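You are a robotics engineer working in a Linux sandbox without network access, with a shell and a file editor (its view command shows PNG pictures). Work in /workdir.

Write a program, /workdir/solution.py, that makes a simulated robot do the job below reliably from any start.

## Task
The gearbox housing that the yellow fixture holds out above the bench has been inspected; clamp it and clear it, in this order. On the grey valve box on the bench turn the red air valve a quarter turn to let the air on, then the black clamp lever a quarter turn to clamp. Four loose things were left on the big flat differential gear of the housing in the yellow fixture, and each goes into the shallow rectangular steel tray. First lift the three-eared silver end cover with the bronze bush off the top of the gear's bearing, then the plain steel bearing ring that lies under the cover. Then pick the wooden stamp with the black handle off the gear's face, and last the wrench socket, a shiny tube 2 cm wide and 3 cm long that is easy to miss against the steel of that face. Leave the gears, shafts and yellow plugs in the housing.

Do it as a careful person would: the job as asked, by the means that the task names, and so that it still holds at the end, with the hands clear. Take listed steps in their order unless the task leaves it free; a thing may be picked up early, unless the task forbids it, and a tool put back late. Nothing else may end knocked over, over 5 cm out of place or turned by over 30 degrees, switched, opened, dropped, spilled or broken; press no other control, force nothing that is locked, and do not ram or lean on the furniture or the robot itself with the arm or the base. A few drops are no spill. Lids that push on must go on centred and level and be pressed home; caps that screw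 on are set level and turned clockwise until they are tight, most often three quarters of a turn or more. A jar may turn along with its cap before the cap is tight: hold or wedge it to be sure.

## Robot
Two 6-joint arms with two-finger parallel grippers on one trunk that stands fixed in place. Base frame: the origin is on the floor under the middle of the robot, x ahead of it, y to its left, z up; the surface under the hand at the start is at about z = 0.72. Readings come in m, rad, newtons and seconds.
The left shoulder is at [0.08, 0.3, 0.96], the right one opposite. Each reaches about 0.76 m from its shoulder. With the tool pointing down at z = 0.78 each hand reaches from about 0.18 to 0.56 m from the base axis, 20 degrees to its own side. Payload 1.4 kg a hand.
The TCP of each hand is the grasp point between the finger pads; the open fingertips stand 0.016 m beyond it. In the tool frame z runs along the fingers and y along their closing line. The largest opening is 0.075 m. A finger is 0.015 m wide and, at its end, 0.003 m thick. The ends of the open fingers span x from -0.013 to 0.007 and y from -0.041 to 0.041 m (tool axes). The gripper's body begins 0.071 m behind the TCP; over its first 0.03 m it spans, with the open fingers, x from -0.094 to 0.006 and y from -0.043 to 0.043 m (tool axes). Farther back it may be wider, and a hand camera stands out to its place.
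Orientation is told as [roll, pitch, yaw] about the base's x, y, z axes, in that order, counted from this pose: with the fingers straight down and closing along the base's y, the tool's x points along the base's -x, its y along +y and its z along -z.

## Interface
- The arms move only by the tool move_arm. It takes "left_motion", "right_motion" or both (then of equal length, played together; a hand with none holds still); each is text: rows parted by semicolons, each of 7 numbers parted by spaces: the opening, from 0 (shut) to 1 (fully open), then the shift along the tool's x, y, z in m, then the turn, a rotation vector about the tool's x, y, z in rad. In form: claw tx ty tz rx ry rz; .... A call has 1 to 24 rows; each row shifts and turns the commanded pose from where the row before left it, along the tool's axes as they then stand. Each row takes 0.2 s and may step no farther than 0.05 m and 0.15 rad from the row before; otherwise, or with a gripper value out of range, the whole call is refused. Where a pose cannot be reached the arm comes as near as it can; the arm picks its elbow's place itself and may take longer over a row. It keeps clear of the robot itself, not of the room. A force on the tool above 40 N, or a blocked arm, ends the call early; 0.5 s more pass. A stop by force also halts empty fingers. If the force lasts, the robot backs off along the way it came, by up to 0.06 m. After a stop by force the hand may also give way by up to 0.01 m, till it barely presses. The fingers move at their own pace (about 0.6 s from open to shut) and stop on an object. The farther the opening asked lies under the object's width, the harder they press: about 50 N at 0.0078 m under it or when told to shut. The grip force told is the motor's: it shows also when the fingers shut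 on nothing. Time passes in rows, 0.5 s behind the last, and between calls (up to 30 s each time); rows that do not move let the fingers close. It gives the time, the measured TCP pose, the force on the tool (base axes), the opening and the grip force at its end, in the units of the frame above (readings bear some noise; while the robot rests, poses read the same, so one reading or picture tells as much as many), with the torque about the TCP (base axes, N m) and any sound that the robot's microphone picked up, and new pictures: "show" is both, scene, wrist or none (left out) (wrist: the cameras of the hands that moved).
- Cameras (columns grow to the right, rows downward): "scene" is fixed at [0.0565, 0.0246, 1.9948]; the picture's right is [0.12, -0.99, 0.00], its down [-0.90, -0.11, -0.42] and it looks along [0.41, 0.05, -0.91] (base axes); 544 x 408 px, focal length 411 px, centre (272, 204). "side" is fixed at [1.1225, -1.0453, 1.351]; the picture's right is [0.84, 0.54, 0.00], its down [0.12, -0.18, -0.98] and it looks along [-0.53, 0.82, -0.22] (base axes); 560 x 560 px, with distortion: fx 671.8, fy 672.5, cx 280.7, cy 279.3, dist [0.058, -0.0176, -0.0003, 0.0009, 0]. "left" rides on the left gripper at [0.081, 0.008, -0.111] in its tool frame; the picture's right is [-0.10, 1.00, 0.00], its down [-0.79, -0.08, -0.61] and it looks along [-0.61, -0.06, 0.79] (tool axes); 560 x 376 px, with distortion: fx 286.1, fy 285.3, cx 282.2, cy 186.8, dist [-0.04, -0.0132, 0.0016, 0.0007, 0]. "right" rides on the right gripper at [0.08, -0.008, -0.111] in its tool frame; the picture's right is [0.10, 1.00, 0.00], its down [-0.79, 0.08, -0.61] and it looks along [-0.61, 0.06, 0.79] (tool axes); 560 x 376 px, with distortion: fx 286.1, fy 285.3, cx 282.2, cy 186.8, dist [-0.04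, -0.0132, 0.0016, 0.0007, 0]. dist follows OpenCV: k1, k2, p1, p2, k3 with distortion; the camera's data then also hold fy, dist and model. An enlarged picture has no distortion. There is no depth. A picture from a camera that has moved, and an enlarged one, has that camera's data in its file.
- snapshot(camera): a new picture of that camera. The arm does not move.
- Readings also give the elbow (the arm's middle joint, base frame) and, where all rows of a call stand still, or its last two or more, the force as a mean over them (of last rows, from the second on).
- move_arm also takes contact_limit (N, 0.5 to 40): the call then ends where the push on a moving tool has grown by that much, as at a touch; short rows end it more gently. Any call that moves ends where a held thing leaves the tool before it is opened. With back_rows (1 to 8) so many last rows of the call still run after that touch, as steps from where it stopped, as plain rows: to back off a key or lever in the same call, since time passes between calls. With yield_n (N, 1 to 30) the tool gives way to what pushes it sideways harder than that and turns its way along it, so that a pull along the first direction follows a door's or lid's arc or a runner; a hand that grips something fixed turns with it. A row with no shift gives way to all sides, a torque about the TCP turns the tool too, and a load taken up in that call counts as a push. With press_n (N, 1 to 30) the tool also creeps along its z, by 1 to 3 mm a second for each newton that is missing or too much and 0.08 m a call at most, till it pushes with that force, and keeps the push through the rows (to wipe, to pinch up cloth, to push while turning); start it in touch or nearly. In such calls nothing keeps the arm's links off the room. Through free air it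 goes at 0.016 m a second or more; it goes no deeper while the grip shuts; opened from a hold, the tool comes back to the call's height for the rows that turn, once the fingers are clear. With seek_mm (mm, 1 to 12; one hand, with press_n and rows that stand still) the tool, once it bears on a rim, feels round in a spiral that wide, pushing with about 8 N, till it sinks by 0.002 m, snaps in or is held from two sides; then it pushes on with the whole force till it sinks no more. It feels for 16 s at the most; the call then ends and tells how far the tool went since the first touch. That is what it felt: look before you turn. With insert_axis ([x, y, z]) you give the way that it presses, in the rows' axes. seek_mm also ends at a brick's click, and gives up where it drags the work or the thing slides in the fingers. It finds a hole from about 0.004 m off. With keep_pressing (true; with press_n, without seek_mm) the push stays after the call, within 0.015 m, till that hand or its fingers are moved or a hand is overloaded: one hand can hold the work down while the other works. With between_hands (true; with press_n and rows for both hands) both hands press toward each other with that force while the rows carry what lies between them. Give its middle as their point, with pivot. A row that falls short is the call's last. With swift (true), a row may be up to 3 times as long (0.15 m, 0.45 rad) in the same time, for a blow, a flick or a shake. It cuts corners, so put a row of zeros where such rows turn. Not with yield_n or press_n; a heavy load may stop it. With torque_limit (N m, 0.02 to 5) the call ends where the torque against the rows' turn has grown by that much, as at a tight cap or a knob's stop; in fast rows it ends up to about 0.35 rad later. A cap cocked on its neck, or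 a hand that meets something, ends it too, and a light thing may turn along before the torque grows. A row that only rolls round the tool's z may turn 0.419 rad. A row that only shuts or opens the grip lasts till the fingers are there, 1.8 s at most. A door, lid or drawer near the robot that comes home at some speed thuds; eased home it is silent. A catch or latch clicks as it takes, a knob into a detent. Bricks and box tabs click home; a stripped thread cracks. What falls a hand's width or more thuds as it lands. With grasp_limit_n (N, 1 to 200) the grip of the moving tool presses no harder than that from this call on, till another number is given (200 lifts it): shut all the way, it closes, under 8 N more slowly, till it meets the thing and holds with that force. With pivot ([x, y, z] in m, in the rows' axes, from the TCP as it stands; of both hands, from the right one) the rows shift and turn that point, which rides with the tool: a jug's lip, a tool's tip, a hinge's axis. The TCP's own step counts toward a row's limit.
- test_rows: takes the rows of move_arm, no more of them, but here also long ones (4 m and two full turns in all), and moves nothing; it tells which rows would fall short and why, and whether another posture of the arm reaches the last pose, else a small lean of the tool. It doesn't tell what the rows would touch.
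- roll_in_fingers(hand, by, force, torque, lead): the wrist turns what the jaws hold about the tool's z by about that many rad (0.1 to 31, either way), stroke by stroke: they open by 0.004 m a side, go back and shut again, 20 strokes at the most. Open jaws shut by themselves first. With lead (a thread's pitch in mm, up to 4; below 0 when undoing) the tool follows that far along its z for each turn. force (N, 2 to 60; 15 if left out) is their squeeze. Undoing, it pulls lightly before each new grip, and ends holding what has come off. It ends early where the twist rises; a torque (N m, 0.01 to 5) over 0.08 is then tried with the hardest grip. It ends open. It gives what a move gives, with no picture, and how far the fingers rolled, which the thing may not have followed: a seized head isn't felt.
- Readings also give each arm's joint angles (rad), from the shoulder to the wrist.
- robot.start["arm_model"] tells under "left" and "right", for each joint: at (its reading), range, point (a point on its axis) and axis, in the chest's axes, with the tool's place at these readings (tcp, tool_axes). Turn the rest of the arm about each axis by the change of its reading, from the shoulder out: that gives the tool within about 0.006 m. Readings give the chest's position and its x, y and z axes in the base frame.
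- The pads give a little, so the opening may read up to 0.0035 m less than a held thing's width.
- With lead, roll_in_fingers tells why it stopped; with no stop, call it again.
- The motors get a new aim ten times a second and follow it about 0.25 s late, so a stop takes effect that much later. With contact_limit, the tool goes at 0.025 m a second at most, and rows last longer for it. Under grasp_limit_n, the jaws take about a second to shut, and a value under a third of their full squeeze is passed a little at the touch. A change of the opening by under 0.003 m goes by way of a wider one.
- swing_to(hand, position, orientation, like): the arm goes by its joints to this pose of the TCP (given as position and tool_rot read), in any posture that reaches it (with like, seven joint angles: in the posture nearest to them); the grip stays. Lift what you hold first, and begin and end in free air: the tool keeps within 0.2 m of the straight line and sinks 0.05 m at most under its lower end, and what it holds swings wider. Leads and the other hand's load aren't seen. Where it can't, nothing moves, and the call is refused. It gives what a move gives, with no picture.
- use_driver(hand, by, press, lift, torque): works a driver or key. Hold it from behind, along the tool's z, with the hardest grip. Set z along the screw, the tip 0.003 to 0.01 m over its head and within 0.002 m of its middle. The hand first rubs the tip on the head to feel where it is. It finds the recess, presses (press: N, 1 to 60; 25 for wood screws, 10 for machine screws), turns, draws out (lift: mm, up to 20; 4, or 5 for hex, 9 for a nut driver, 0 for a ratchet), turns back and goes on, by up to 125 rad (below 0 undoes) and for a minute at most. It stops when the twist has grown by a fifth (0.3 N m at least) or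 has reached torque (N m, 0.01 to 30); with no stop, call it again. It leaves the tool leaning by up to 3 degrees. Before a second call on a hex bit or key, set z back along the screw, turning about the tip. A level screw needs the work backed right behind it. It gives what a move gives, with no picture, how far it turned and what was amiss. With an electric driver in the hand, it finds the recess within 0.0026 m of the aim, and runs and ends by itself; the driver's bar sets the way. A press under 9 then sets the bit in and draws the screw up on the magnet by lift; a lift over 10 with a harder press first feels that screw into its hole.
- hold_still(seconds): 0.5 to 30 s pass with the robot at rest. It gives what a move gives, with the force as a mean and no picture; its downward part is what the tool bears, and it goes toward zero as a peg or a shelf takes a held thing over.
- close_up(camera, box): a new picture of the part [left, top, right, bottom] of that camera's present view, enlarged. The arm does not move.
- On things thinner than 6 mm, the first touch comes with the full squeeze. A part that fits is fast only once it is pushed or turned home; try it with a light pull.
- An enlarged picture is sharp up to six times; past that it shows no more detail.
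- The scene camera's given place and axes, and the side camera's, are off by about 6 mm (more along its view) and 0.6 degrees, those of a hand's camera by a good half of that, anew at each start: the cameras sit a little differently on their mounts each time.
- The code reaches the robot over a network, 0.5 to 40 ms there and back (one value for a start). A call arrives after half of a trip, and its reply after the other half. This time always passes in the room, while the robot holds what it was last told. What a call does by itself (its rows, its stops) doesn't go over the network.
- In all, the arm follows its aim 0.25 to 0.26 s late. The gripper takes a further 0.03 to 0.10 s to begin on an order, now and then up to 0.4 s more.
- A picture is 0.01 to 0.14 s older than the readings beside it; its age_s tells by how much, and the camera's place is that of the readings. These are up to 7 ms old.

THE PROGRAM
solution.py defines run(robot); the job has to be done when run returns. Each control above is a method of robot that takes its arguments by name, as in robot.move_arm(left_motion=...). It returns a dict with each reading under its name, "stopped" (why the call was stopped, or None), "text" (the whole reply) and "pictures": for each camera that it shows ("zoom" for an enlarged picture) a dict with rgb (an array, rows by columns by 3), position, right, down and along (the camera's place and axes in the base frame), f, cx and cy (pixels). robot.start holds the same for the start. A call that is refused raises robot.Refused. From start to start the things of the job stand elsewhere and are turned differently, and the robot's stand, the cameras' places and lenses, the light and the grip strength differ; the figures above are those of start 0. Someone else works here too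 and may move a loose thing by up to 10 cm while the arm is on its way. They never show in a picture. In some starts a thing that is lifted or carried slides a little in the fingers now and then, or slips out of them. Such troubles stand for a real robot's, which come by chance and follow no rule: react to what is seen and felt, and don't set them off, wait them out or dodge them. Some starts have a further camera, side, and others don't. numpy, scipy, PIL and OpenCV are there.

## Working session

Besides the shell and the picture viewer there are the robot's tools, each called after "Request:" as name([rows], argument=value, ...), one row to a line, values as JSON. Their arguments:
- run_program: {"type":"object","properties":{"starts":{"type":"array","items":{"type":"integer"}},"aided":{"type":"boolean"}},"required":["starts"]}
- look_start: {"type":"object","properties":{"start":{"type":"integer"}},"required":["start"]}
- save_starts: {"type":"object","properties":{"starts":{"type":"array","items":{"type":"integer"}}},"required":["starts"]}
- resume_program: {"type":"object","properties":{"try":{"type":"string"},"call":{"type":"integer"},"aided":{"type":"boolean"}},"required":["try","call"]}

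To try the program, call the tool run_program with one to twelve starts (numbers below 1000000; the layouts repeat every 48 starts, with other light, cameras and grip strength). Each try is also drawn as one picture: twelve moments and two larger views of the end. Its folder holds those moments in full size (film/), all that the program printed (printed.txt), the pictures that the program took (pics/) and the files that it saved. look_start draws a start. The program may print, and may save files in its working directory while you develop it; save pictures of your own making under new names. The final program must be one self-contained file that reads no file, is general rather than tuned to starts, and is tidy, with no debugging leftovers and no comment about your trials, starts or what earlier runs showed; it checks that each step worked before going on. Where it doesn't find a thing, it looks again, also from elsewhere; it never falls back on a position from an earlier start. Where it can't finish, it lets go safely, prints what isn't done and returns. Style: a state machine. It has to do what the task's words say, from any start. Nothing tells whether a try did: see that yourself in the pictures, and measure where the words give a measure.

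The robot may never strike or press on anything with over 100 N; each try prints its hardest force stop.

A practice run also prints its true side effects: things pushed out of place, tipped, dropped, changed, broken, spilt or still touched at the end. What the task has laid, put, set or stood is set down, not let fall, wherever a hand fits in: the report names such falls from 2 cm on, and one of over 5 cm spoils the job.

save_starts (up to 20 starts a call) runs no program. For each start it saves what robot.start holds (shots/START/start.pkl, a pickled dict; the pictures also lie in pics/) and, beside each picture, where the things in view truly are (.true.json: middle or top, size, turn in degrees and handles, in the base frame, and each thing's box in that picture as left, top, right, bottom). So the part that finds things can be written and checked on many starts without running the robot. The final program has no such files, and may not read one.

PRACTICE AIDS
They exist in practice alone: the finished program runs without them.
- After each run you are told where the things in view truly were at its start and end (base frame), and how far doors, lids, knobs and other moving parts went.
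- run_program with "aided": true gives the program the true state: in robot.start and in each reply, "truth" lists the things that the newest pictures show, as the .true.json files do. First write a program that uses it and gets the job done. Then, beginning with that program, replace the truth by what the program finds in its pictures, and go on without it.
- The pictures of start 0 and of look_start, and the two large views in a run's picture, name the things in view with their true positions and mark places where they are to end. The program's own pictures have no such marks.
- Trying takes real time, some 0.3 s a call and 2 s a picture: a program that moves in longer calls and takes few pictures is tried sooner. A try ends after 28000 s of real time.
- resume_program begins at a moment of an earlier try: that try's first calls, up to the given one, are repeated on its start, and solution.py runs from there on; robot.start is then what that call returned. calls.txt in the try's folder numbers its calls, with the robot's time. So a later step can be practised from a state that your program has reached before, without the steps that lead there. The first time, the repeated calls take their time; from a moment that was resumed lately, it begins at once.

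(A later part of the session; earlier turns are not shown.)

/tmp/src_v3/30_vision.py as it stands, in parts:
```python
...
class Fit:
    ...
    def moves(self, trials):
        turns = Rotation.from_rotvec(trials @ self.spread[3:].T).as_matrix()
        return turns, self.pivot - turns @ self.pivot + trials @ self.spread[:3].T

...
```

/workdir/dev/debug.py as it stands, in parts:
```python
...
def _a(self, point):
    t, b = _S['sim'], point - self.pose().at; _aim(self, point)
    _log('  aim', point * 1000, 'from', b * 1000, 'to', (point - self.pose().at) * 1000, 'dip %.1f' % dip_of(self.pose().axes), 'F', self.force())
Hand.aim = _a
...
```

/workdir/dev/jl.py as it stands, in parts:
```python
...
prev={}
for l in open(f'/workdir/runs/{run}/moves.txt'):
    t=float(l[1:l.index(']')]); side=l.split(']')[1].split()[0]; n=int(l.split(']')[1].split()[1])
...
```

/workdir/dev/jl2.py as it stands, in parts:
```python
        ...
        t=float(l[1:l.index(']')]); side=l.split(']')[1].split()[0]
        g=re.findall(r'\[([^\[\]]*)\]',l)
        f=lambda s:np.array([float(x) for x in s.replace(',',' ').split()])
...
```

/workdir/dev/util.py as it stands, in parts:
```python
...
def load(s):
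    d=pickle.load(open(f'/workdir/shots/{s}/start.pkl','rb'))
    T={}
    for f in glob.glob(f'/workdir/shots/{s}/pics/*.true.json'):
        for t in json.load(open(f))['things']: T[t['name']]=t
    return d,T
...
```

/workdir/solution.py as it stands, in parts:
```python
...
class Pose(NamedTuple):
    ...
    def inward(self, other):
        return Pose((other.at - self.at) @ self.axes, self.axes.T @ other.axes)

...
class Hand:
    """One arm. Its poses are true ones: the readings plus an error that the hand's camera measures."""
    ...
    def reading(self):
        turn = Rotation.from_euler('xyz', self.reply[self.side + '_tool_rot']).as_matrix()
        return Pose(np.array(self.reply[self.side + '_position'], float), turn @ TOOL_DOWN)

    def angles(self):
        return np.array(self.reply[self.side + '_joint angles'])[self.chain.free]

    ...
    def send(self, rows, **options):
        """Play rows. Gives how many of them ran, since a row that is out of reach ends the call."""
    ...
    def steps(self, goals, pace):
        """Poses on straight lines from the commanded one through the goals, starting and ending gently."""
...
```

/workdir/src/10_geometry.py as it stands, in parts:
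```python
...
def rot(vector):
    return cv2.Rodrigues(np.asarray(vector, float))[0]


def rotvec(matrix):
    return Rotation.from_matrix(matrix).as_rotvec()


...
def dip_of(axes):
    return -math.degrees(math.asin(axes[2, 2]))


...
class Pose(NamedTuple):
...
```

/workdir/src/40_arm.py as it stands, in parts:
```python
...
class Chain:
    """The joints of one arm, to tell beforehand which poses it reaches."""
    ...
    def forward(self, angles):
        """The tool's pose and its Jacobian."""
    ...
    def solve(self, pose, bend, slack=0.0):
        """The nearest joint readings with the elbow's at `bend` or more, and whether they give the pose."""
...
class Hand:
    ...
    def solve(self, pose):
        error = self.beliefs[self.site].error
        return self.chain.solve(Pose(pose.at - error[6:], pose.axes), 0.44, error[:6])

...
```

```bash
cd /workdir; sed -n '/STATE view_gear/,$p' runs/032_start4/log.txt | cut -c1-200 | head -75
```

```text
[ 83.2] STATE view_gear end cover real 214
[ 87.0]   move [ 450.7  295.8 1270. ] dip 30 miss [ 2.3  1.  -0.9] lag [ 2.3  1.  -0.9] w 45.0 elbow 0.689
[ 87.0]   seek bearing end cover [12] at [682.9 289.4] yaw 0 moved [ 2.2 -3.6] e 0.53 t 0.39
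[ 87.0]   seek inspection stamp [13] at [612.1 252.9] yaw -59 moved [-68.6 -40.1] e 0.53 t 0.37
[ 87.0]   seek inspection stamp [14] at [612.2 252.9] yaw -59 moved [ 0.1 -0. ] e 0.54 t 0.36
[ 87.0]   register gear 15 e 0.35 off [-9.8 -2.4 20.2] [-0.  -4.1 -2.3] change [-9.8 -2.4 20.2] [-0.  -4.1 -2.3] q [-0.3 -1.1 -0.9 -2.2 -0.2  2.2] [-8.6 -2.2  1. ]
[ 87.0] STATE choose_grip end cover real 230
[ 87.0]   plan_grip end cover 1 [ 678.5  289.5 1241.5] heading -1 dip 6 beyond 11 merit 16.1 room 13.8 gap 1.0 q [0.02, 0.69, 0.55, 0.51, 1.57, -0.04]
[ 87.0] STATE approach end cover real 232
[ 94.9]   move [ 588.5  291.1 1277.5] dip 6 miss [ 0.7 -1.4 -3. ] lag [ 2.9 -0.5 -4.2] w 45.0 elbow 1.014
[ 94.9]   register gear 16 e 0.55 off [-14.1  -3.7  21.2] [ 0.2 -4.4 -1.9] change [-1.8 -2.  -5.2] [ 0.4 -0.3  0.2] q [-0.1 -0.9 -0.3 -3.2 -0.4  1.9] [-13.4  -2.2  -2.3]
[ 94.9]   seek bearing end cover [17] at [682.3 289.4] yaw 0 moved [-0.6  0. ] e 0.43 t 0.53
[ 98.2]   move [ 623.5  290.5 1263.5] dip 6 miss [0.4 0.5 3.9] lag [ 3.4 -0.  -0.3] w 45.0 elbow 0.855
[ 98.2]   register gear 18 e 0.45 off [-15.   -3.6  19.4] [ 0.5 -4.9 -2.6] change [-1.3  0.  -2.3] [ 0.3 -0.4 -0.6] q [-0.1 -0.7 -0.2 -4.  -0.6  2.6] [-16.9  -0.9  -4.6]
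[ 98.2]   seek bearing end cover [19] at [681.6 289.6] yaw 0 moved [-1.4  0.2] e 0.30 t 0.41
[101.7]   move [ 644.5  290.1 1255.1] dip 6 miss [ 2.4 -1.2 -9. ] lag [ 5.1 -1.6 -8.7] w 45.0 elbow 0.606
[101.7]   register gear 20 e 0.44 off [-15.3  -4.9  18.4] [ 0.2 -4.1 -2.1] change [ 0.1 -1.4 -1.3] [-0.2  0.8  0.5] q [ 0.  -0.7 -0.2 -3.1 -0.4  2.1] [-15.3  -2.2  -3.3]
[101.7]   seek bearing end cover [21] at [682.7 290.3] yaw 0 moved [-0.3  0.9] e 0.32 t 0.40
[101.7] STATE close_in end cover real 257
[104.9]   move [ 660.5  289.8 1252.7] dip 6 miss [-6.1 -0.2 14.9] lag [-0.2 -1.9  5.6] w 45.0 elbow 0.353
[110.7]   aim [ 660.5  289.8 1252.7] from [-6.1 -0.2 14.9] to [-6.7 -0.2  1.3] dip 5.2 F [2.7 0.6 2.4]
[111.7]   move [ 670.5  289.6 1248.7] dip 6 miss [1.7 0.1 3. ] lag [ 0.1 -0.3 -2. ] w 45.0 elbow 0.351
[114.5]   aim [ 670.5  289.6 1248.7] from [1.7 0.1 3. ] to [ 4.6  0.1 -2.7] dip 5.2 F [-9.2  0.3 -6.7]
[115.8]   move [ 678.5  289.5 1245.5] dip 6 miss [ 9.6 -0.8 -7.8] lag [ 10.2  -1.1 -19.1] w 45.0 elbow 0.38
[121.5]   aim [ 678.5  289.5 1245.5] from [ 9.6 -0.8 -7.8] to [ 14.5   0.4 -25.6] dip 1.8 F [-9.9  0.  -0.8]
[122.6]   move [ 678.5  289.5 1245.5] dip 6 miss [ 9.1 -0.6 -7.5] lag [ 13.5  -1.  -36.3] w 45.0 elbow 0.398
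[124.5]   aim [ 678.5  289.5 1245.5] from [ 9.1 -0.6 -7.5] to [ 7.8  0.6 -2.6] dip 5.4 F [-2.3 -0.2  5.7]
[130.3]   aim [ 678.5  289.5 1241.5] from [ 7.8  0.6 -6.6] to [ 9.7  0.7 -4.9] dip 6.1 F [ 2.7 -0.2 10.2]
[130.3] TROUBLE the fingers do not get round the end cover
[130.3] STATE recover end cover real 348
[131.5]   jaws 0.6 0.045 F [ 3.  -0.4  9. ]
[136.2]   move [ 588.2  290.1 1294.6] dip 6 miss [-5.1  0.9 12.8] lag [-4.5  0.9 12.8] w 45.0 elbow 0.796
[136.2] STATE view_gear end cover real 367
[137.9]   move [ 450.7  295.8 1270. ] dip 26 miss [  2.6   0.2 -10.1] lag [-2.4  1.2  2.9] w 45.0 elbow 0.77
[137.9]   seek bearing end cover [22] at [683.2 289.9] yaw 0 moved [0.2 0.5] e 0.59 t 0.38
[137.9]   seek inspection stamp [23] at [612.2 252.9] yaw -59 moved [0. 0.] e 0.55 t 0.38
[137.9]   register gear 24 e 0.35 off [-8.8 -3.6 18.3] [-0.1 -4.8 -2.5] change [2.8 1.3 4.8] [-0.4 -0.7 -0.4] q [ 0.  -0.4 -0.2 -4.2  0.1  2.5] [-17.2  -1.7   0.3]
[137.9] STATE choose_grip end cover real 381
[137.9]   plan_grip end cover 1 [ 678.6  289.2 1241. ] heading 8 dip 4 beyond 11 merit 10.8 room 11.0 gap -2.1 q [0.07, 0.72, 0.5, 0.5, 1.78, -0.03]
[137.9]   plan_grip end cover 2 [ 678.6  289.2 1241. ] heading 8 dip 4 beyond 11 merit 10.8 room 18.0 gap -2.1 q [0.07, 0.72, 0.5, 0.5, 1.78, -0.03]
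[137.9] STATE approach end cover real 386
[148.0]   move [ 589.4  276.7 1277. ] dip 4 miss [ 6.3 -1.9 -5.9] lag [ 3.7 -0.8 -3.1] w 45.0 elbow 1.016
[148.0]   register gear 25 e 0.53 off [-15.4  -3.9  20.1] [ 0.3 -5.1 -4.2] change [-1.2  0.2 -1.9] [ 0.3 -0.4 -0.5] q [ 0.2 -0.5  0.2 -4.9 -0.1  2.9] [-19.1   0.5  -2.5]
[148.0]   seek bearing end cover [26] at [681.1 289.5] yaw 0 moved [-2.  -0.4] e 0.42 t 0.60
[151.5]   move [ 624.1  281.6 1263. ] dip 4 miss [-0.9  2.4  3.6] lag [2.9 1.5 0.7] w 45.0 elbow 0.838
[151.5]   register gear 27 e 0.43 off [-16.3  -7.9  19.2] [ 0.5 -4.8 -3.7] change [-1.5 -3.9 -1.1] [0.3 0.3 0.5] q [ 0.5 -0.5  0.2 -4.6 -0.1  2.6] [-20.1  -0.1  -2.1]
[151.5]   seek bearing end cover [28] at [681.  289.5] yaw 0 moved [-2.2 -0.4] e 0.34 t 0.51
[155.0]   move [ 644.9  284.5 1254.6] dip 4 miss [-0.9  0.4 -2.7] lag [ 2.   1.8 -2.1] w 45.0 elbow 0.696
[155.0]   register gear 29 e 0.49 off [-17.7  -7.8  17.9] [ 1.1 -3.9 -3.3] change [-1.1  0.2 -1.7] [0.5 0.9 0.4] q [ 0.5 -0.6  0.1 -3.5 -0.7  2.5] [-19.8   1.   -0.7]
[155.0]   seek bearing end cover [30] at [681.7 289.1] yaw 0 moved [-1.4 -0.8] e 0.33 t 0.15
[155.0] STATE close_in end cover real 413
[158.7]   move [ 660.7  286.7 1252.2] dip 4 miss [ 1.2  1.5 -5.4] lag [ 3.   3.2 -7.6] w 45.0 elbow 0.565
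[164.6]   aim [ 660.7  286.7 1252.2] from [ 1.2  1.5 -5.4] to [-0.  -0.   0.8] dip 3.5 F [-7.8 -1.  -4.4]
[165.8]   move [ 670.6  288.1 1248.2] dip 4 miss [-3.   0.9 14.6] lag [-1.4  2.6 10.8] w 45.0 elbow 0.435
[168.7]   aim [ 670.6  288.1 1248.2] from [-3.   0.9 14.6] to [-1.  -0.3 -0.5] dip 3.3 F [-3.5 -0.3 -2.5]
[169.7]   move [ 678.6  289.2 1245. ] dip 4 miss [-1.5  0.5  8.7] lag [-1.6  3.7  7.4] w 45.0 elbow 0.387
[175.8]   aim [ 678.6  289.2 1245. ] from [-1.5  0.5  8.7] to [  6.9   0.6 -10.3] dip 2.0 F [-13.9   0.1  -7.8]
[177.0]   move [ 678.6  289.2 1245. ] dip 4 miss [-2.5 -0.4 21.5] lag [1.5 2.3 3.1] w 45.0 elbow 0.356
[182.9]   aim [ 678.6  289.2 1245. ] from [-2.5 -0.4 21.5] to [ 4.6  2.5 -2.6] dip 3.5 F [-2.5  0.4  1.9]
[188.9]   aim [ 678.6  289.2 1241. ] from [ 4.6  2.5 -6.6] to [ 5.9  0.5 -7.1] dip 3.5 F [-4.6  0.3  1. ]
[188.9] TROUBLE the fingers do not get round the end cover
[188.9] STATE recover end cover real 475
[190.0]   jaws 0.6 0.045 F [-4.  -0.2  0.4]
[194.0]   move [ 593.3  278.4 1293.1] dip 4 miss [-6.6  0.7 12.7] lag [-6.2  0.7 12.7] w 45.0 elbow 0.829
[194.0] STATE view_gear end cover real 483
[195.8]   move [ 450.7  295.8 1270. ] dip 26 miss [ 1.   1.3 -8.9] lag [-5.4  2.   3.8] w 45.0 elbow 0.761
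[195.8]     TRUTH bearing end cover [ 677.  296. 1227.] -92.0 [1.217, 1.237]
[195.8]   seek bearing end cover [31] at [680.1 289.7] yaw 0 moved [-3.1 -0.2] e 0.59 t 0.37
[195.8]   seek inspection stamp [32] at [612.2 253. ] yaw -59 moved [0. 0.] e 0.56 t 0.38
[195.8]   register gear 33 e 0.34 off [-11.1  -2.7  19.3] [ 0.1 -4.6 -2.7] change [2.6 3.5 5.2] [-0.9 -0.7 -0.3] q [ 0.6 -0.2  0.2 -4.6  0.4  2.8] [-22.    2.6   3.6]
[195.8] STATE choose_grip end cover real 490
[195.8]   plan_grip end cover 1 [ 675.5  289.  1241. ] heading 8 dip 4 beyond 11 merit 11.7 room 11.0 gap -1.5 q [0.07, 0.72, 0.51, 0.49, 1.78, -0.03]
[195.8]   plan_grip end cover 2 [ 675.5  289.  1241. ] heading 8 dip 4 beyond 11 merit 11.7 room 18.0 gap -1.5 q [0.07, 0.72, 0.51, 0.49, 1.78, -0.03]
[195.8] STATE approach end cover real 494
[205.0]   move [ 586.3  276.5 1277. ] dip 4 miss [ 9.  -2.7 -7.4] lag [ 3.6 -0.7 -3.6] w 45.0 elbow 1.021
```

```bash
cd /workdir; cat > dev/jq.py <<'E'
import sys,re
from lib import *
np.set_printoptions(suppress=True,linewidth=220,precision=1)
run=sys.argv[1]; t0=float(sys.argv[2]); t1=float(sys.argv[3])
st=pickle.load(open('/workdir/shots/%d/start.pkl'%(int(run.split('start')[1])%48),'rb'))
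ch={s:Chain(st,s) for s in('left','right')}
for c in ch.values(): c.high[3]=1.53
F6={'float':lambda x:'%6.1f'%x}
for l in open(f'/workdir/runs/{run}/moves.txt'):
    t=float(l[1:l.index(']')]); side=l.split(']')[1].split()[0]; n=int(l.split(']')[1].split()[1])
    if not t0<=t<=t1: continue
    g=re.findall(r'\[([^\[\]]*)\]',l)
    f=lambda s:np.array([float(x) for x in s.replace(',',' ').split()])
    cmd,d,r,F,q=map(f,g[1:6]); q=q[ch[side].free]
    P=ch[side].forward(q)[0]; C=Pose(P.at-d/1000,rot(-np.radians(r))@P.axes)
    qc=q.copy()
    for _ in range(40):
        tool,J=ch[side].forward(qc); m=np.r_[C.at-tool.at,rotvec(C.axes@tool.axes.T)]
        qc+=J.T@np.linalg.solve(J@J.T+1e-5*np.eye(6),m)
    print('%6.1f'%t,side[0],'%2d'%n,'cmd',np.array2string(np.degrees(qc[1:4]),formatter=F6),'read',np.array2string(np.degrees(q[1:4]),formatter=F6),'diff',np.array2string(np.degrees(q-qc),formatter={'float':lambda x:'%5.1f'%x}),'at',(cmd+d)[[0,2]],'dip %.1f'%dip_of(P.axes),'F',F[[0,2]])
E
cd dev; python jq.py 032_start4 94 131
```

```text
  94.9 l  8 cmd [  16.4   58.3   25.2] read [  16.0   57.9   25.8] diff [ -0.0  -0.3  -0.4   0.6   0.1   0.3] at [ 600.1 1254.2] dip 9.7 F [-4.9 -3.3]
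  98.2 l  4 cmd [  25.4   48.3   26.9] read [  24.6   49.3   26.9] diff [  0.0  -0.8   0.9   0.1   0.2   0.3] at [ 636.7 1237.9] dip 10.8 F [ 0.6 -0.2]
 101.7 l  4 cmd [  34.2   34.9   31.9] read [  33.2   35.0   32.1] diff [ -0.3  -1.0   0.1   0.2  -0.4   0.2] at [ 657.4 1244.4] dip 10.3 F [-0.9  1.4]
 104.9 l  4 cmd [  41.4   24.1   35.2] read [  43.5   20.1   38.4] diff [ -0.2   2.2  -4.0   3.1  -0.1  -0.3] at [ 681.  1219.4] dip 12.0 F [0.9 0.7]
 106.0 l  2 cmd [  41.4   23.8   33.9] read [  42.4   21.2   35.0] diff [ -0.1   1.0  -2.6   1.0  -0.1  -0.3] at [ 682.6 1235.5] dip 8.5 F [6.  2.8]
 107.0 l  2 cmd [  41.3   24.2   34.8] read [  39.5   26.9   32.1] diff [ -0.1  -1.8   2.7  -2.7  -0.2  -0.3] at [ 680.5 1236.4] dip 8.5 F [-8.5 -6.6]
 107.9 l  2 cmd [  41.2   24.1   35.5] read [  40.1   25.2   34.4] diff [ -0.2  -1.1   1.1  -1.1  -0.4  -0.2] at [ 678.1 1231.1] dip 9.7 F [-1.8  0.4]
 108.8 l  2 cmd [  41.9   23.7   35.5] read [  40.1   26.4   32.7] diff [ -0.1  -1.8   2.6  -2.9  -0.0  -0.2] at [ 680.  1235.5] dip 9.1 F [3.1 2.3]
 109.8 l  2 cmd [  41.4   24.1   36.0] read [  42.4   22.3   35.5] diff [ -0.1   1.0  -1.8  -0.5  -0.4  -0.2] at [ 682.9 1227.5] dip 10.3 F [8.1 5.5]
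 110.7 l  2 cmd [  42.4   22.7   36.1] read [  42.4   22.3   35.0] diff [ -0.0   0.0  -0.4  -1.1  -0.0  -0.1] at [ 682.4 1232.7] dip 9.7 F [2.7 2.4]
 111.7 l  2 cmd [  42.2   23.1   35.1] read [  43.5   20.1   36.7] diff [  0.1   1.3  -3.0   1.6   0.4  -0.3] at [ 683.8 1227.1] dip 10.3 F [0.5 0.5]
 112.7 l  2 cmd [  42.8   22.5   34.7] read [  44.7   17.8   37.2] diff [  0.1   1.9  -4.8   2.6   0.2  -0.3] at [ 683.8 1233. ] dip 9.7 F [2.9 3.3]
 113.6 l  2 cmd [  41.4   24.3   33.9] read [  40.1   24.6   32.1] diff [  0.0  -1.3   0.4  -1.8   0.2  -0.3] at [ 680.9 1244.2] dip 6.8 F [-9.2 -5.3]
 114.5 l  2 cmd [  42.4   23.0   36.0] read [  40.7   25.2   33.2] diff [  0.1  -1.7   2.2  -2.7   0.3  -0.3] at [ 681.1 1232.7] dip 9.1 F [-9.2 -6.7]
 115.8 l  3 cmd [  43.2   24.3   32.2] read [  42.4   21.8   34.4] diff [  0.0  -0.8  -2.5   2.2   0.4  -0.4] at [ 684.3 1234.5] dip 8.5 F [-4.2  3.9]
 116.7 l  2 cmd [  43.2   24.5   33.3] read [  43.0   20.6   35.5] diff [  0.1  -0.2  -3.8   2.2   0.7  -0.3] at [ 684.2 1233.4] dip 9.1 F [1.3 8. ]
 117.7 l  2 cmd [  43.5   24.3   34.1] read [  42.4   22.3   34.4] diff [  0.1  -1.1  -1.9   0.3   0.7  -0.4] at [ 684.5 1233.8] dip 9.1 F [-8.2 -1.8]
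 118.6 l  2 cmd [  43.8   24.1   34.2] read [  44.7   18.9   36.7] diff [  0.1   0.9  -5.2   2.4   0.6  -0.3] at [ 685.4 1225.2] dip 10.3 F [1.6 7.5]
 119.6 l  2 cmd [  43.3   24.3   33.6] read [  42.4   21.8   33.8] diff [  0.0  -0.9  -2.6   0.2   0.5  -0.4] at [ 684.9 1238.9] dip 8.0 F [-4.8  2.7]
 120.5 l  2 cmd [  43.3   24.2   34.8] read [  43.0   20.6   35.0] diff [  0.1  -0.3  -3.6   0.1   0.6  -0.3] at [ 684.3 1234.9] dip 8.5 F [-0.4  4.5]
 121.5 l  2 cmd [  44.3   23.1   36.5] read [  40.1   25.2   30.9] diff [  0.1  -4.2   2.1  -5.5   0.6  -0.4] at [ 680.4 1252.2] dip 6.3 F [-9.9 -0.8]
 122.6 l  3 cmd [  45.2   23.7   33.7] read [  42.4   22.9   33.8] diff [  0.0  -2.8  -0.8   0.1   0.3  -0.3] at [ 684.9 1234.2] dip 9.1 F [-11.4   0.4]
 123.6 l  2 cmd [  44.4   24.4   34.0] read [  42.4   21.8   34.4] diff [  0.1  -2.0  -2.6   0.4   0.4  -0.3] at [ 684.5 1234.6] dip 8.5 F [-4.9  5.3]
 124.5 l  2 cmd [  45.6   23.1   35.3] read [  44.7   18.9   36.1] diff [  0.1  -0.9  -4.2   0.8   0.2  -0.3] at [ 685.9 1229.4] dip 9.7 F [-2.3  5.7]
 125.5 l  2 cmd [  45.5   23.0   36.1] read [  44.7   17.8   36.1] diff [  0.0  -0.8  -5.2  -0.0  -0.1  -0.3] at [ 685.2 1235.9] dip 8.5 F [-1.5  7.2]
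 126.4 l  2 cmd [  45.2   23.5   37.4] read [  44.7   17.8   36.7] diff [  0.1  -0.5  -5.7  -0.8   0.3  -0.2] at [ 684.8 1234.4] dip 9.1 F [-4.5  5.8]
 127.5 l  2 cmd [  45.0   24.0   38.3] read [  42.4   22.3   34.4] diff [  0.2  -2.6  -1.6  -4.0   0.5  -0.3] at [ 683.3 1233.4] dip 9.1 F [-8.2  1.5]
 128.4 l  2 cmd [  45.6   22.6   40.4] read [  43.5   20.1   36.1] diff [  0.1  -2.1  -2.6  -4.3  -0.0  -0.3] at [ 683.5 1231.5] dip 9.7 F [-0.3  6.5]
 129.4 l  2 cmd [  44.6   24.1   40.5] read [  42.4   21.8   35.5] diff [  0.1  -2.2  -2.4  -4.9   0.1  -0.3] at [ 683.2 1231.5] dip 9.7 F [-4.4  2.9]
 130.3 l  2 cmd [  44.2   24.5   40.4] read [  43.5   19.5   36.7] diff [  0.2  -0.6  -5.1  -3.7   0.1  -0.3] at [ 683.8 1227.8] dip 9.7 F [ 2.7 10.2]
```

```bash
cd /workdir; cat src/*.py > solution.py; cat >> solution.py <<'E'

def run(robot):
    np.set_printoptions(suppress=True, linewidth=200, precision=1)
    Hand.find_mount=lambda s,v:None
    h=Hand(robot,'right'); ch=h.chain
    f=open('log.txt','w')
    def goq(q,pace=0.03):
        P=ch.forward(q)[0]
        poses=h.steps([P],pace)
        while poses:
            rows=[b.inward(p) for b,p in zip([h.command,*poses],poses[:24])]
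            poses=poses[h.send([np.r_[r.at,rotvec(r.axes)] for r in rows]):]
    def rep(tag,q):
        print(tag,np.degrees(h.angles()-q)[1:4],(h.reading().at-h.command.at)[[0,2]]*1000,file=f)
    base=np.array([0.15,0.3,1.2,0.3,1.57,0.0])
    goq(np.array([0.15,0.1,1.6,0.6,1.57,0.0])); goq(base)
    for e in (0.75,0.62,0.55,0.50,0.46,0.42):
        q=np.array([0.15,0.69-(e-0.55)/2,e,0.51-(e-0.55)/2,1.57,0.0]); goq(q,0.01); print('ELBOW',e,file=f); rep('arrive',q)
        for k in range(2): h.reply=robot.hold_still(seconds=0.5); rep('hold  ',q)
        for k in range(2): h.send(np.zeros((2,6))); rep('zeros ',q)
        for d in (1,1,-1,-1):
            t=ch.forward(q)[0]; q=q+np.radians([0,0,0,d,0,0]); r=t.inward(ch.forward(q)[0])
            h.send([np.r_[r.at,rotvec(r.axes)],np.zeros(6)]); rep('nudge%+d'%d,q)
        h.reply=robot.hold_still(seconds=0.5); rep('hold  ',q)
E
cp solution.py exp/e_elbow.py
```

```text
(no output)
```

Request:
run_program(starts=[4], aided=true)

```text
start 4: the program ran to its end; ended at 64 s after 62 calls; force stops 0; side effects: none; picture: runs/033_start4/film.png
truly, at the start (base frame, m): red air valve middle [0.63, -0.096, 0.794], turned to 0.0 degrees (shut 0.0, open 90.0); black clamp lever middle [0.646, -0.205, 0.794], turned to 90.0 degrees (shut 0.0, open 90.0); bearing end cover middle [0.68, 0.296, 1.227], turned -90.0 degrees; steel drip tray middle [0.426, -0.122, 0.732], turned -46.0 degrees; bearing outer ring middle [0.677, 0.299, 1.209], turned -90.0 degrees; inspection stamp middle [0.608, 0.258, 1.195], turned -59.0 degrees; socket middle [0.615, 0.34, 1.175], turned -90.0 degrees; taper roller bearing middle [0.61, 0.28, 0.735], turned -60.0 degrees; taper roller bearing middle [0.61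, 0.36, 0.735], turned -90.0 degrees; taper roller bearing middle [0.61, 0.2, 0.735], turned -30.0 degrees; blue parts tray middle [0.66, 0.24, 0.729], turned -90.0 degrees; taper roller bearing middle [0.61, 0.12, 0.735], turned 0.0 degrees; differential gear middle [0.677, 0.299, 1.111], turned -39.0 degrees; gauge power key middle [0.678, -0.58, 0.855], slid to -0.0 (shut 0.0, open 0.002); short-pinion output shaft middle [0.732, 0.185, 1.082], turned -22.0 degrees; plugs drawer middle [0.436, -0.02, 0.597], slid to 0.0 (shut 0.0, open 0.36)
truly, at the end (base frame, m): red air valve middle [0.63, -0.096, 0.794], turned to 0.0 degrees (shut 0.0, open 90.0); black clamp lever middle [0.646, -0.205, 0.794], turned to 90.0 degrees (shut 0.0, open 90.0); bearing end cover middle [0.68, 0.296, 1.227], turned -90.0 degrees; steel drip tray middle [0.426, -0.122, 0.732], turned -46.0 degrees; bearing outer ring middle [0.677, 0.299, 1.209], turned -90.0 degrees; inspection stamp middle [0.608, 0.258, 1.195], turned -59.0 degrees; socket middle [0.615, 0.34, 1.175], turned -90.0 degrees; taper roller bearing middle [0.61, 0.28, 0.735], turned -60.0 degrees; taper roller bearing middle [0.61, 0.36, 0.735], turned -90.0 degrees; taper roller bearing middle [0.61, 0.2, 0.735], turned -30.0 degrees; blue parts tray middle [0.66, 0.24, 0.729], turned -90.0 degrees; taper roller bearing middle [0.61, 0.12, 0.735], turned 0.0 degrees; yellow dust plug middle [0.793, 0.103, 1.151], turned -66.0 degrees; differential gear middle [0.677, 0.299, 1.111], turned -39.0 degrees; short-pinion output shaft middle [0.732, 0.185, 1.082], turned -22.0 degrees; gearbox housing middle [0.756, 0.268, 1.061], turned -39.0 degrees
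truly, parts that move: red air valve turns from 0 (shut) to 90 (open) degrees: 0 at the start, 0 to 0 on the way, 0 at the end; black clamp lever turns from 0 (shut) to 90 (open) degrees: 90 at the start, 90 to 90 on the way, 90 at the end; gauge power key slides from 0 (shut) to 2 (open) mm: -0 at the start, -0 to -0 on the way, -0 at the end; plugs drawer slides from 0 (shut) to 360 (open) mm: 0 at the start, 0 to 0 on the way, 0 at the end
```

```bash
cd /workdir; cat runs/033_start4/log.txt
```

```text
ELBOW 0.75
arrive [ 0.1 -1.1  0.9] [-1.4  4.6]
hold   [ 0.1 -1.1  0.9] [-1.5  4.7]
hold   [ 0.1 -1.1  0.9] [-1.5  4.7]
zeros  [ 0.1 -1.1  0.9] [-1.4  4.8]
zeros  [ 0.1 -1.1  0.9] [-1.4  4.8]
nudge+1 [ 0.  -0.9  0.2] [-0.4  5.9]
nudge+1 [ 0.  -0.7 -0.3] [0.5 6.1]
nudge-1 [ 0.2 -1.3  1.1] [-1.3  3.7]
nudge-1 [ 0.2 -0.9  0.8] [-0.7  1.6]
hold   [ 0.1 -0.7  0.8] [-0.7  1.7]
ELBOW 0.62
arrive [-0.6  0.3 -0.2] [-2.   4.7]
hold   [-0.6  0.3 -0.2] [-2.   4.7]
hold   [-0.6  0.3 -0.2] [-1.9  4.7]
zeros  [-0.6  0.3 -0.2] [-1.9  4.7]
zeros  [-0.5  0.3 -0.2] [-1.9  4.7]
nudge+1 [-0.4  0.  -0.1] [-1.4  4.9]
nudge+1 [-0.5  0.6 -0.8] [-0.2  4. ]
nudge-1 [-0.2 -0.5  0.3] [-1.7  4.9]
nudge-1 [-0.2  0.   0.3] [-1.3  2.2]
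hold   [-0.2  0.   0.3] [-1.3  2.2]
ELBOW 0.55
arrive [-0.2 -0.2  0. ] [-0.9  3.9]
hold   [-0.2 -0.2  0. ] [-1.   4.3]
hold   [-0.2 -0.2  0. ] [-1.   4.3]
zeros  [-0.2 -0.2  0. ] [-1.   4.3]
zeros  [-0.2 -0.2  0. ] [-1.   4.3]
nudge+1 [-0.2  0.5 -0.2] [-0.4  0.4]
nudge+1 [-0.9  2.2 -1.5] [ 0.6 -2.3]
nudge-1 [-0.3  0.2  0.5] [-1.7 -0. ]
nudge-1 [-0.2  0.2  0.4] [-1.4 -0.5]
hold   [-0.2  0.2  0.4] [-1.4 -0.5]
ELBOW 0.5
arrive [-0.7  0.6  0.1] [-2.3  2.7]
hold   [-0.5  0.2  0.2] [-2.2  2.9]
hold   [-0.5  0.2  0.2] [-2.2  2.9]
zeros  [-0.5  0.2  0.2] [-2.1  2.8]
zeros  [-0.5  0.2  0.2] [-2.1  2.8]
nudge+1 [-0.7  0.6 -0.5] [-1.4  4.9]
nudge+1 [ 0.1  0.2 -0.1] [ 0.5 -2.4]
nudge-1 [ 0.2 -0.2  0.4] [ 0.3 -1.9]
nudge-1 [-0.2  1.  -0.5] [ 0.6 -3.6]
hold   [-0.3  1.  -0.5] [ 0.5 -3.2]
ELBOW 0.46
arrive [-0.6  0.5 -0.3] [-1.7  4.7]
hold   [-0.6  0.5 -0.3] [-1.7  4.7]
hold   [-0.6  0.5 -0.3] [-1.7  4.7]
zeros  [-0.6  0.5 -0.3] [-1.7  4.6]
zeros  [-0.6  0.5 -0.3] [-1.7  4.6]
nudge+1 [-0.1  0.2 -0.5] [0.5 1.4]
nudge+1 [-0.7  2.2 -2. ] [ 2.3 -2.1]
nudge-1 [-0.9  2.3 -1.2] [ 0.2 -3.1]
nudge-1 [-0.1 -0.2  0.3] [-1.   0.9]
hold   [-0.1 -0.2  0.3] [-0.9  0.6]
ELBOW 0.42
arrive [ 0.2 -1.3  0.9] [-1.7  3.3]
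hold   [ 0.2 -1.3  0.9] [-1.7  3.3]
hold   [ 0.2 -1.3  0.9] [-1.7  3.2]
zeros  [ 0.2 -1.3  0.9] [-1.7  3.1]
zeros  [ 0.2 -1.3  0.9] [-1.7  3.1]
nudge+1 [0.3 0.1 0.4] [ 1.1 -5.7]
nudge+1 [-0.7  1.7 -1. ] [-0.1  0.2]
nudge-1 [ 0.5 -1.9  1.1] [-0.9  3.9]
nudge-1 [ 0.2 -0.1  0.3] [ 0.8 -3.5]
hold   [ 0.2 -0.1  0.3] [ 0.8 -3.4]
```

```bash
cd /workdir; sed -n '/STATE close_in/,/STATE carry/p' runs/032_start8/log.txt | cut -c1-170; grep -A12 "STATE lay_down" runs/032_start8/log.txt | grep -e plan_place -e "move" | cut -c1-150 | head -24; echo; sed -n '/STATE close_in/,$p' runs/032_start19/log.txt | cut -c1-200 | head -36
```

```text
[103.0] STATE close_in end cover real 264
[106.2]   move [ 560.5  246.6 1256.3] dip 20 miss [-2.2 -0.5 -0.8] lag [ 2.1 -1.1 -0.2] w 45.0 elbow 0.892
[107.2]   aim [ 560.5  246.6 1256.3] from [-2.2 -0.5 -0.8] to [-3.  -0.2  0.5] dip 19.8 F [ 1.4 -0.2  3. ]
[108.3]   move [ 570.5  245.5 1252.3] dip 20 miss [-0.1 -0.4 -1.8] lag [ 0.8 -1.9 -2.1] w 45.0 elbow 0.867
[109.3]   aim [ 570.5  245.5 1252.3] from [-0.1 -0.4 -1.8] to [-0.3  0.2  0.1] dip 20.1 F [ 0.7  1.6 -0.8]
[110.5]   move [ 578.4  244.7 1249.1] dip 20 miss [ 2.7 -0.2  1. ] lag [ 2.2 -1.8 -0.5] w 45.0 elbow 0.867
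[111.4]   aim [ 578.4  244.7 1249.1] from [ 2.7 -0.2  1. ] to [-0.2 -0.1 -0.6] dip 19.9 F [1.5 0.1 2.8]
[117.2]   aim [ 578.4  244.7 1245.1] from [-0.2 -0.1 -4.6] to [ 3.7 -1.  -2.7] dip 20.8 F [-0.8 -0.7 -0.7]
[118.6]   jaws 0.0 0.0288 F [-0.5  1.   1.1]
[118.6] STATE lift end cover real 301
[124.3]   aim [ 573.4  245.7 1258.1] from [ 0.  0. 10.] to [-12.3   2.1   8.1] dip 18.8 F [-4.3  0.  -7.5]
[126.7]   STOP stopped in row 2 (left hand): the arm was blocked; the commanded pose is now the measured one
[130.5]   aim [ 573.4  245.7 1258.1] from [-12.3   2.1   8.1] to [-18.    1.3   8.3] dip 18.1 F [-4.3  0.1 -7.7]
[132.2]   move [ 561.5  247.  1270.1] dip 21 miss [-3.9  0.6  7. ] lag [-3.9  0.  19.8] w 28.8 elbow 0.709
[134.4]   move [ 349.2  270.8 1270. ] dip 30 miss [ 6.5  0.8 -8.7] lag [ 3.4  0.7 11.2] w 28.8 elbow 1.049
[134.4] STATE carry end cover real 350
[194.1] STATE close_in bearing ring real 474
[197.6]   move [ 559.4  245.  1223. ] dip 30 miss [-0.7  0.5 -0.1] lag [-1.   2.  -7.3] w 75.2 elbow 0.632
[197.6]   aim [ 559.4  245.  1223. ] from [-0.7  0.5 -0.1] to [-0.7  0.5 -0.1] dip 29.5 F [-4.4  0.4 -6.4]
[198.8]   move [ 569.4  246.  1219. ] dip 30 miss [-1.2  0.2  3.6] lag [-2.6  2.3 -3.4] w 75.2 elbow 0.536
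[199.7]   aim [ 569.4  246.  1219. ] from [-1.2  0.2  3.6] to [-3.7  0.1  2.9] dip 30.7 F [ 5.  -2.5  6.5]
[200.7]   move [ 577.3  246.8 1215.8] dip 30 miss [ 1.  -0.7 -0.2] lag [-2.7  1.9 -2.1] w 75.2 elbow 0.501
[200.7]   aim [ 577.3  246.8 1215.8] from [ 1.  -0.7 -0.2] to [ 1.  -0.7 -0.2] dip 30.3 F [ 4.4 -1.5  4. ]
[203.6]   aim [ 577.3  246.8 1211.8] from [ 1.  -0.7 -4.2] to [ 4.2  0.6 -1.7] dip 30.8 F [-3.7  0.1 -6.2]
[204.9]   jaws 0.0 0.0678 F [-3.6 -0.6  0.2]
[204.9] STATE lift bearing ring real 482
[210.6]   aim [ 572.7  246.3 1223.5] from [ 0.  0. 10.] to [-8.1 -1.5  4.4] dip 28.3 F [-5.4  1.3 -7.4]
[210.6]   aim [ 572.7  246.3 1223.5] from [-8.1 -1.5  4.4] to [-8.1 -1.5  4.4] dip 28.3 F [-5.4  1.3 -7.4]
[212.0]   move [ 560.8  245.2 1235.5] dip 31 miss [-0.3 -2.   7.3] lag [-0.5  0.6  5.7] w 67.8 elbow 0.466
[214.3]   move [ 349.2  270.8 1270. ] dip 30 miss [0.1 0.8 5.2] lag [-1.4  1.6 11.6] w 67.8 elbow 1.025
[214.3] STATE carry bearing ring real 495
[264.4] STATE close_in stamp real 563
[267.6]   move [ 488.6  210.3 1224.8] dip 20 miss [-2.5  0.7 -0.7] lag [-2.4  2.  -3.7] w 50.2 elbow 1.4
[268.5]   aim [ 488.6  210.3 1224.8] from [-2.5  0.7 -0.7] to [-2.   0.7  1.2] dip 20.0 F [ 1.8 -0.4  2.7]
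[269.7]   move [ 498.4  208.2 1220.8] dip 20 miss [0.7 0.1 1.5] lag [-2.2  2.5 -1.6] w 50.2 elbow 1.395
[270.7]   aim [ 498.4  208.2 1220.8] from [0.7 0.1 1.5] to [ 0.1 -0.5 -0.4] dip 19.9 F [1.8 0.5 2.8]
[271.8]   move [ 506.2  206.5 1217.6] dip 20 miss [ 1.5 -0.7  2.6] lag [-0.8  1.4  0.6] w 50.2 elbow 1.391
[272.8]   aim [ 506.2  206.5 1217.6] from [ 1.5 -0.7  2.6] to [ 0.2  0.3 -1.3] dip 19.7 F [-2.3  0.3 -3.6]
[278.5]   aim [ 506.2  206.5 1213.6] from [ 0.2  0.3 -5.3] to [ 2.9 -0.6  0. ] dip 21.3 F [-1.4  0.8 -2.3]
[280.0]   jaws 0.0 0.0227 F [0.  0.9 0.2]
[280.0] STATE lift stamp real 573
[285.8]   aim [ 503.4  206.6 1224. ] from [ 0.  0. 10.] to [-5.4  3.2  3.6] dip 19.0 F [-2.5 -1.9  0.5]
[287.1]   move [ 491.7  209.2 1236. ] dip 21 miss [-11.9  -5.6 -15. ] lag [-4.   5.7  1.3] w 22.7 elbow 1.285
[289.1]   move [ 349.2  270.8 1270. ] dip 30 miss [-2.3 -1.9 -1. ] lag [-6.4  3.8  0.4] w 22.7 elbow 1.042
[289.1] STATE carry stamp real 586
[337.5] STATE close_in socket real 642
[340.4]   move [ 498.5  295.9 1192.8] dip 20 miss [ 0.5 -0.3 -0.3] lag [ 1.6  0.8 -1.8] w 42.3 elbow 1.419
[340.4]   aim [ 498.5  295.9 1192.8] from [ 0.5 -0.3 -0.3] to [ 0.5 -0.3 -0.3] dip 20.2 F [-3.9 -0.8 -3.6]
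[341.5]   move [ 507.   290.6 1188.8] dip 20 miss [-0.9 -0.1 -0.7] lag [ 0.7  0.7 -2.4] w 42.3 elbow 1.421
[341.5]   aim [ 507.   290.6 1188.8] from [-0.9 -0.1 -0.7] to [-0.9 -0.1 -0.7] dip 19.9 F [-4.1 -0.6 -3.1]
[342.7]   move [ 513.8  286.3 1185.6] dip 20 miss [ 0.   0.4 -1.6] lag [ 0.8  1.1 -4. ] w 42.3 elbow 1.422
[345.6]   aim [ 513.8  286.3 1185.6] from [ 0.   0.4 -1.6] to [-0.2 -0.3  0.4] dip 20.2 F [-0.4  0.1 -2.4]
[346.5]   aim [ 513.8  286.3 1181.6] from [-0.2 -0.3 -3.6] to [ 1.6 -0.1 -1. ] dip 20.9 F [-2.7 -0.4 -4.4]
[347.9]   jaws 0.0 0.0202 F [-0.9 -0.6  1.1]
[347.9] STATE lift socket real 648
[353.6]   aim [ 512.3  286.4 1192.8] from [ 0.  0. 10.] to [-2.   1.   5.1] dip 18.7 F [-5.7  2.6 -0.9]
[359.3]   aim [ 512.3  286.4 1192.8] from [-2.   1.   5.1] to [-2.8  0.9  2.3] dip 17.4 F [-9.6  2.8 -4.8]
[360.6]   move [ 502.1  292.7 1204.8] dip 21 miss [-16.5   8.8 -34.9] lag [-0.8  0.5 -1.5] w 20.2 elbow 1.318
[363.0]   move [ 349.2  270.8 1270. ] dip 30 miss [-3.7  0.7  4.3] lag [-4.8  1.5  2.8] w 20.2 elbow 1.072
[363.0] STATE carry socket real 670
[141.5]   plan_place [ 339.  -220.2  753.7] heading -110 dip 32 gap 12.2 local [ 18.1 -39.8  33.7]
[147.5]   move [ 339.  -220.2  833.7] dip 32 miss [ 1.2 -0.9  3.9] lag [-4.7 -4.2  7.1] w 28.8 elbow 1.332
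[150.6]   move [ 339.  -220.2  813.7] dip 32 miss [-1.7  1.8 -1.4] lag [-6.4 -2.3  5.4] w 28.8 elbow 1.356
[151.9]   move [ 339.  -220.2  791.5] dip 32 miss [ 0.4 -1.4 -0.8] lag [-6.  -3.8  4.6] w 28.8 elbow 1.395
[153.5]   move [ 339.  -220.2  763.5] dip 32 miss [-0.2  1.3 -3.8] lag [-5.9 -2.9  0.5] w 28.8 elbow 1.388
[154.8]   move [ 339.  -220.2  753.7] dip 32 miss [ -4.1   3.  -10.8] lag [ -3.8   2.6 -11.1] w 29.3 elbow 1.361
[157.9]   move [ 342.4 -210.8  788.7] dip 32 miss [-4.2  2.8  5.2] lag [-4.3  3.   5.2] w 45.4 elbow 1.382
[160.9]   move [ 301.  -169.7  870. ] dip 62 miss [-4.5 -0.5 -9.5] lag [-8.9  2.1 -5. ] w 45.4 elbow 1.299
[221.3]   plan_place [ 272.3 -150.9  739.7] heading -80 dip 40 gap 9.2 local [-24.2  46.4  19.7]
[225.7]   move [ 272.3 -150.9  819.7] dip 40 miss [ 3.7 -1.1 12.5] lag [-4.4 -4.6 14.9] w 67.8 elbow 2.063
[228.6]   move [ 272.3 -150.9  799.7] dip 40 miss [-0.5  2.8 -8.6] lag [-4.7 -2.4  6.1] w 67.8 elbow 2.087
[230.4]   move [ 272.3 -150.9  773.7] dip 40 miss [ 0.5  0.2 -3.7] lag [-4.1 -2.4  2.2] w 67.8 elbow 2.107
[232.1]   move [ 272.3 -150.9  745.7] dip 40 miss [ 1.  -4.   2.2] lag [-3.5 -6.2  4.7] w 67.8 elbow 2.107
[233.2]   move [ 272.3 -150.9  739.7] dip 40 miss [-2.8 -3.  -0.1] lag [-3.2 -2.8  0.3] w 68.5 elbow 2.089
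[236.3]   move [ 270.5 -141.1  774.7] dip 40 miss [-6.2  1.9  3.7] lag [-6.4  2.1  3.6] w 75.0 elbow 2.124
[238.5]   move [ 301.  -169.6  870. ] dip 62 miss [ 0.3 -0.7 -7.3] lag [-6.1  1.1 -4. ] w 75.0 elbow 1.344
[295.9]   plan_place [ 326.3 -122.5  777.4] heading -65 dip 28 gap 25.3 local [35.9 57.1 57.4]
[300.2]   move [ 326.3 -122.5  857.4] dip 28 miss [0.1 2.6 6. ] lag [-6.   2.   4.8] w 22.7 elbow 2.236
[303.0]   move [ 326.3 -122.5  837.4] dip 28 miss [ 0.   1.4 -9.4] lag [-5.4  2.8 -4.9] w 22.7 elbow 2.29
[304.7]   move [ 326.3 -122.5  809.3] dip 28 miss [ 0.1 -0.4  2.4] lag [-5.2  2.3 -2.6] w 22.7 elbow 2.299
[306.3]   move [ 326.3 -122.5  781.3] dip 28 miss [ -3.9   6.  -12.8] lag [ -8.1   6.8 -16.6] w 22.7 elbow 2.292
[307.2]   move [ 326.3 -122.5  777.4] dip 28 miss [ -6.9   9.3 -16.7] lag [ -5.8   7.8 -18. ] w 23.4 elbow 2.274
[310.3]   move [ 322.1 -113.5  812.4] dip 28 miss [-5.2  2.6  1.5] lag [-5.2  2.6  1.3] w 50.4 elbow 2.32
[312.7]   move [ 301.1 -169.7  870. ] dip 62 miss [-1.3 -1.8 -4.4] lag [-6.4  0.7 -3.4] w 50.4 elbow 1.365

[ 96.7] STATE close_in end cover real 250
[ 99.7]   move [ 635.2 -299.4 1253.8] dip 10 miss [-2.6 -0.1  0.7] lag [ 1.8  0.6 -2.8] w 44.8 elbow 0.812
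[ 99.7]   aim [ 635.2 -299.4 1253.8] from [-2.6 -0.1  0.7] to [-2.6 -0.1  0.7] dip 9.7 F [-9.5 -0.4 -8.4]
[100.8]   move [ 645.2 -299.1 1249.8] dip 10 miss [ 0.5  0.5 -1.1] lag [ 2.4  1.1 -3.9] w 44.8 elbow 0.777
[100.8]   aim [ 645.2 -299.1 1249.8] from [ 0.5  0.5 -1.1] to [ 0.5  0.5 -1.1] dip 9.6 F [-5.7 -0.7 -6.1]
[102.0]   move [ 653.2 -298.8 1246.6] dip 10 miss [ 0.   0.9 -1.1] lag [ 2.4  1.9 -5.1] w 44.8 elbow 0.696
[102.9]   aim [ 653.2 -298.8 1246.6] from [ 0.   0.9 -1.1] to [ 0.2  0.1 -0.2] dip 10.3 F [-5.   0.2 -3.6]
[108.4]   aim [ 653.2 -298.8 1242.6] from [ 0.2  0.1 -4.2] to [ 4.2 -0.5 -3.7] dip 11.2 F [5.1 0.  5.9]
[109.7]   jaws 0.0 0.029 F [-3.7  0.4 -0.2]
[109.7] STATE lift end cover real 284
[115.2]   aim [ 648.5 -298.7 1256.1] from [ 0.  0. 10.] to [-11.2   0.2   8. ] dip 8.8 F [2.  0.1 0.9]
[120.7]   aim [ 648.5 -298.7 1256.1] from [-11.2   0.2   8. ] to [-19.9  -0.5   4.4] dip 6.9 F [-2.7  0.7 -4.2]
[122.4]   move [ 636.5 -299.1 1268.1] dip 11 miss [ 0.  -1.4 -1.2] lag [-3.3 -0.2 25.3] w 29.0 elbow 0.529
[124.5]   move [ 427.7 -304.  1270. ] dip 30 miss [  2.5  -1.9 -10.9] lag [-0.5 -2.1 14.3] w 29.0 elbow 0.764
[124.5] STATE carry end cover real 329
[127.3]   move [ 397.7 -305.1  950. ] dip 58 miss [  6.1   3.5 -10.4] lag [5.7 1.4 3.9] w 29.0 elbow 2.089
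[127.3]     TRUTH bearing end cover [ 380. -308.  936.] -125.0 [0.885, 0.988]
[127.3]   seek steel drip tray [] at [ 244.4 -287.8] yaw -41 moved [-2.6  0.2] e 0.30 t 0.00
[129.5]   STOP rm can: row 6 (row 6: the arm would meet the robot's body; short by 0.032 m and 0.035 rad)
[130.2]   STOP rm can: row 1 (row 1: the arm would meet the robot's body; short by 0.012 m and 0.017 rad)
[130.9]   STOP rm can: row 1 (row 1: the arm would meet the robot's body; short by 0.012 m and 0.017 rad)
[131.6]   STOP rm can: row 1 (row 1: the arm would meet the robot's body; short by 0.011 m and 0.017 rad)
[132.3]   STOP rm can: row 1 (row 1: the arm would meet the robot's body; short by 0.011 m and 0.017 rad)
[133.1]   STOP rm can: row 1 (row 1: the arm would meet the robot's body; short by 0.011 m and 0.017 rad)
[133.8]   STOP rm can: row 1 (row 1: the arm would meet the robot's body; short by 0.011 m and 0.017 rad)
[134.5]   STOP rm can: row 1 (row 1: the arm would meet the robot's body; short by 0.013 m and 0.017 rad)
[134.5] TROUBLE the way is beyond the reach of the right arm
[134.5] STATE recover end cover real 354
[134.5] STATE carry end cover real 354
[137.6]   move [ 397.7 -305.1  950. ] dip 58 miss [-0.4 -2.7 -5. ] lag [-0.4 -2.7 -5. ] w 29.0 elbow 2.063
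[137.6]     TRUTH bearing end cover [ 387. -302.  929.] -126.0 [0.881, 0.976]
[137.6]   seek steel drip tray [] at [ 253.4 -297.9] yaw -36 moved [  9.  -10.1] e 0.34 t 0.00
[140.0]   STOP rm can: row 6 (row 6: the arm would meet the robot's body; short by 0.023 m and 0.017 rad)
[140.7]   STOP rm can: row 1 (row 1: the arm would meet the robot's body; short by 0.01 m and 0.0 rad)
[141.4]   STOP rm can: row 1 (row 1: the arm would meet the robot's body; short by 0.009 m and 0.0 rad)
[142.2]   STOP rm can: row 1 (row 1: the arm would meet the robot's body; short by 0.01 m and 0.0 rad)
```

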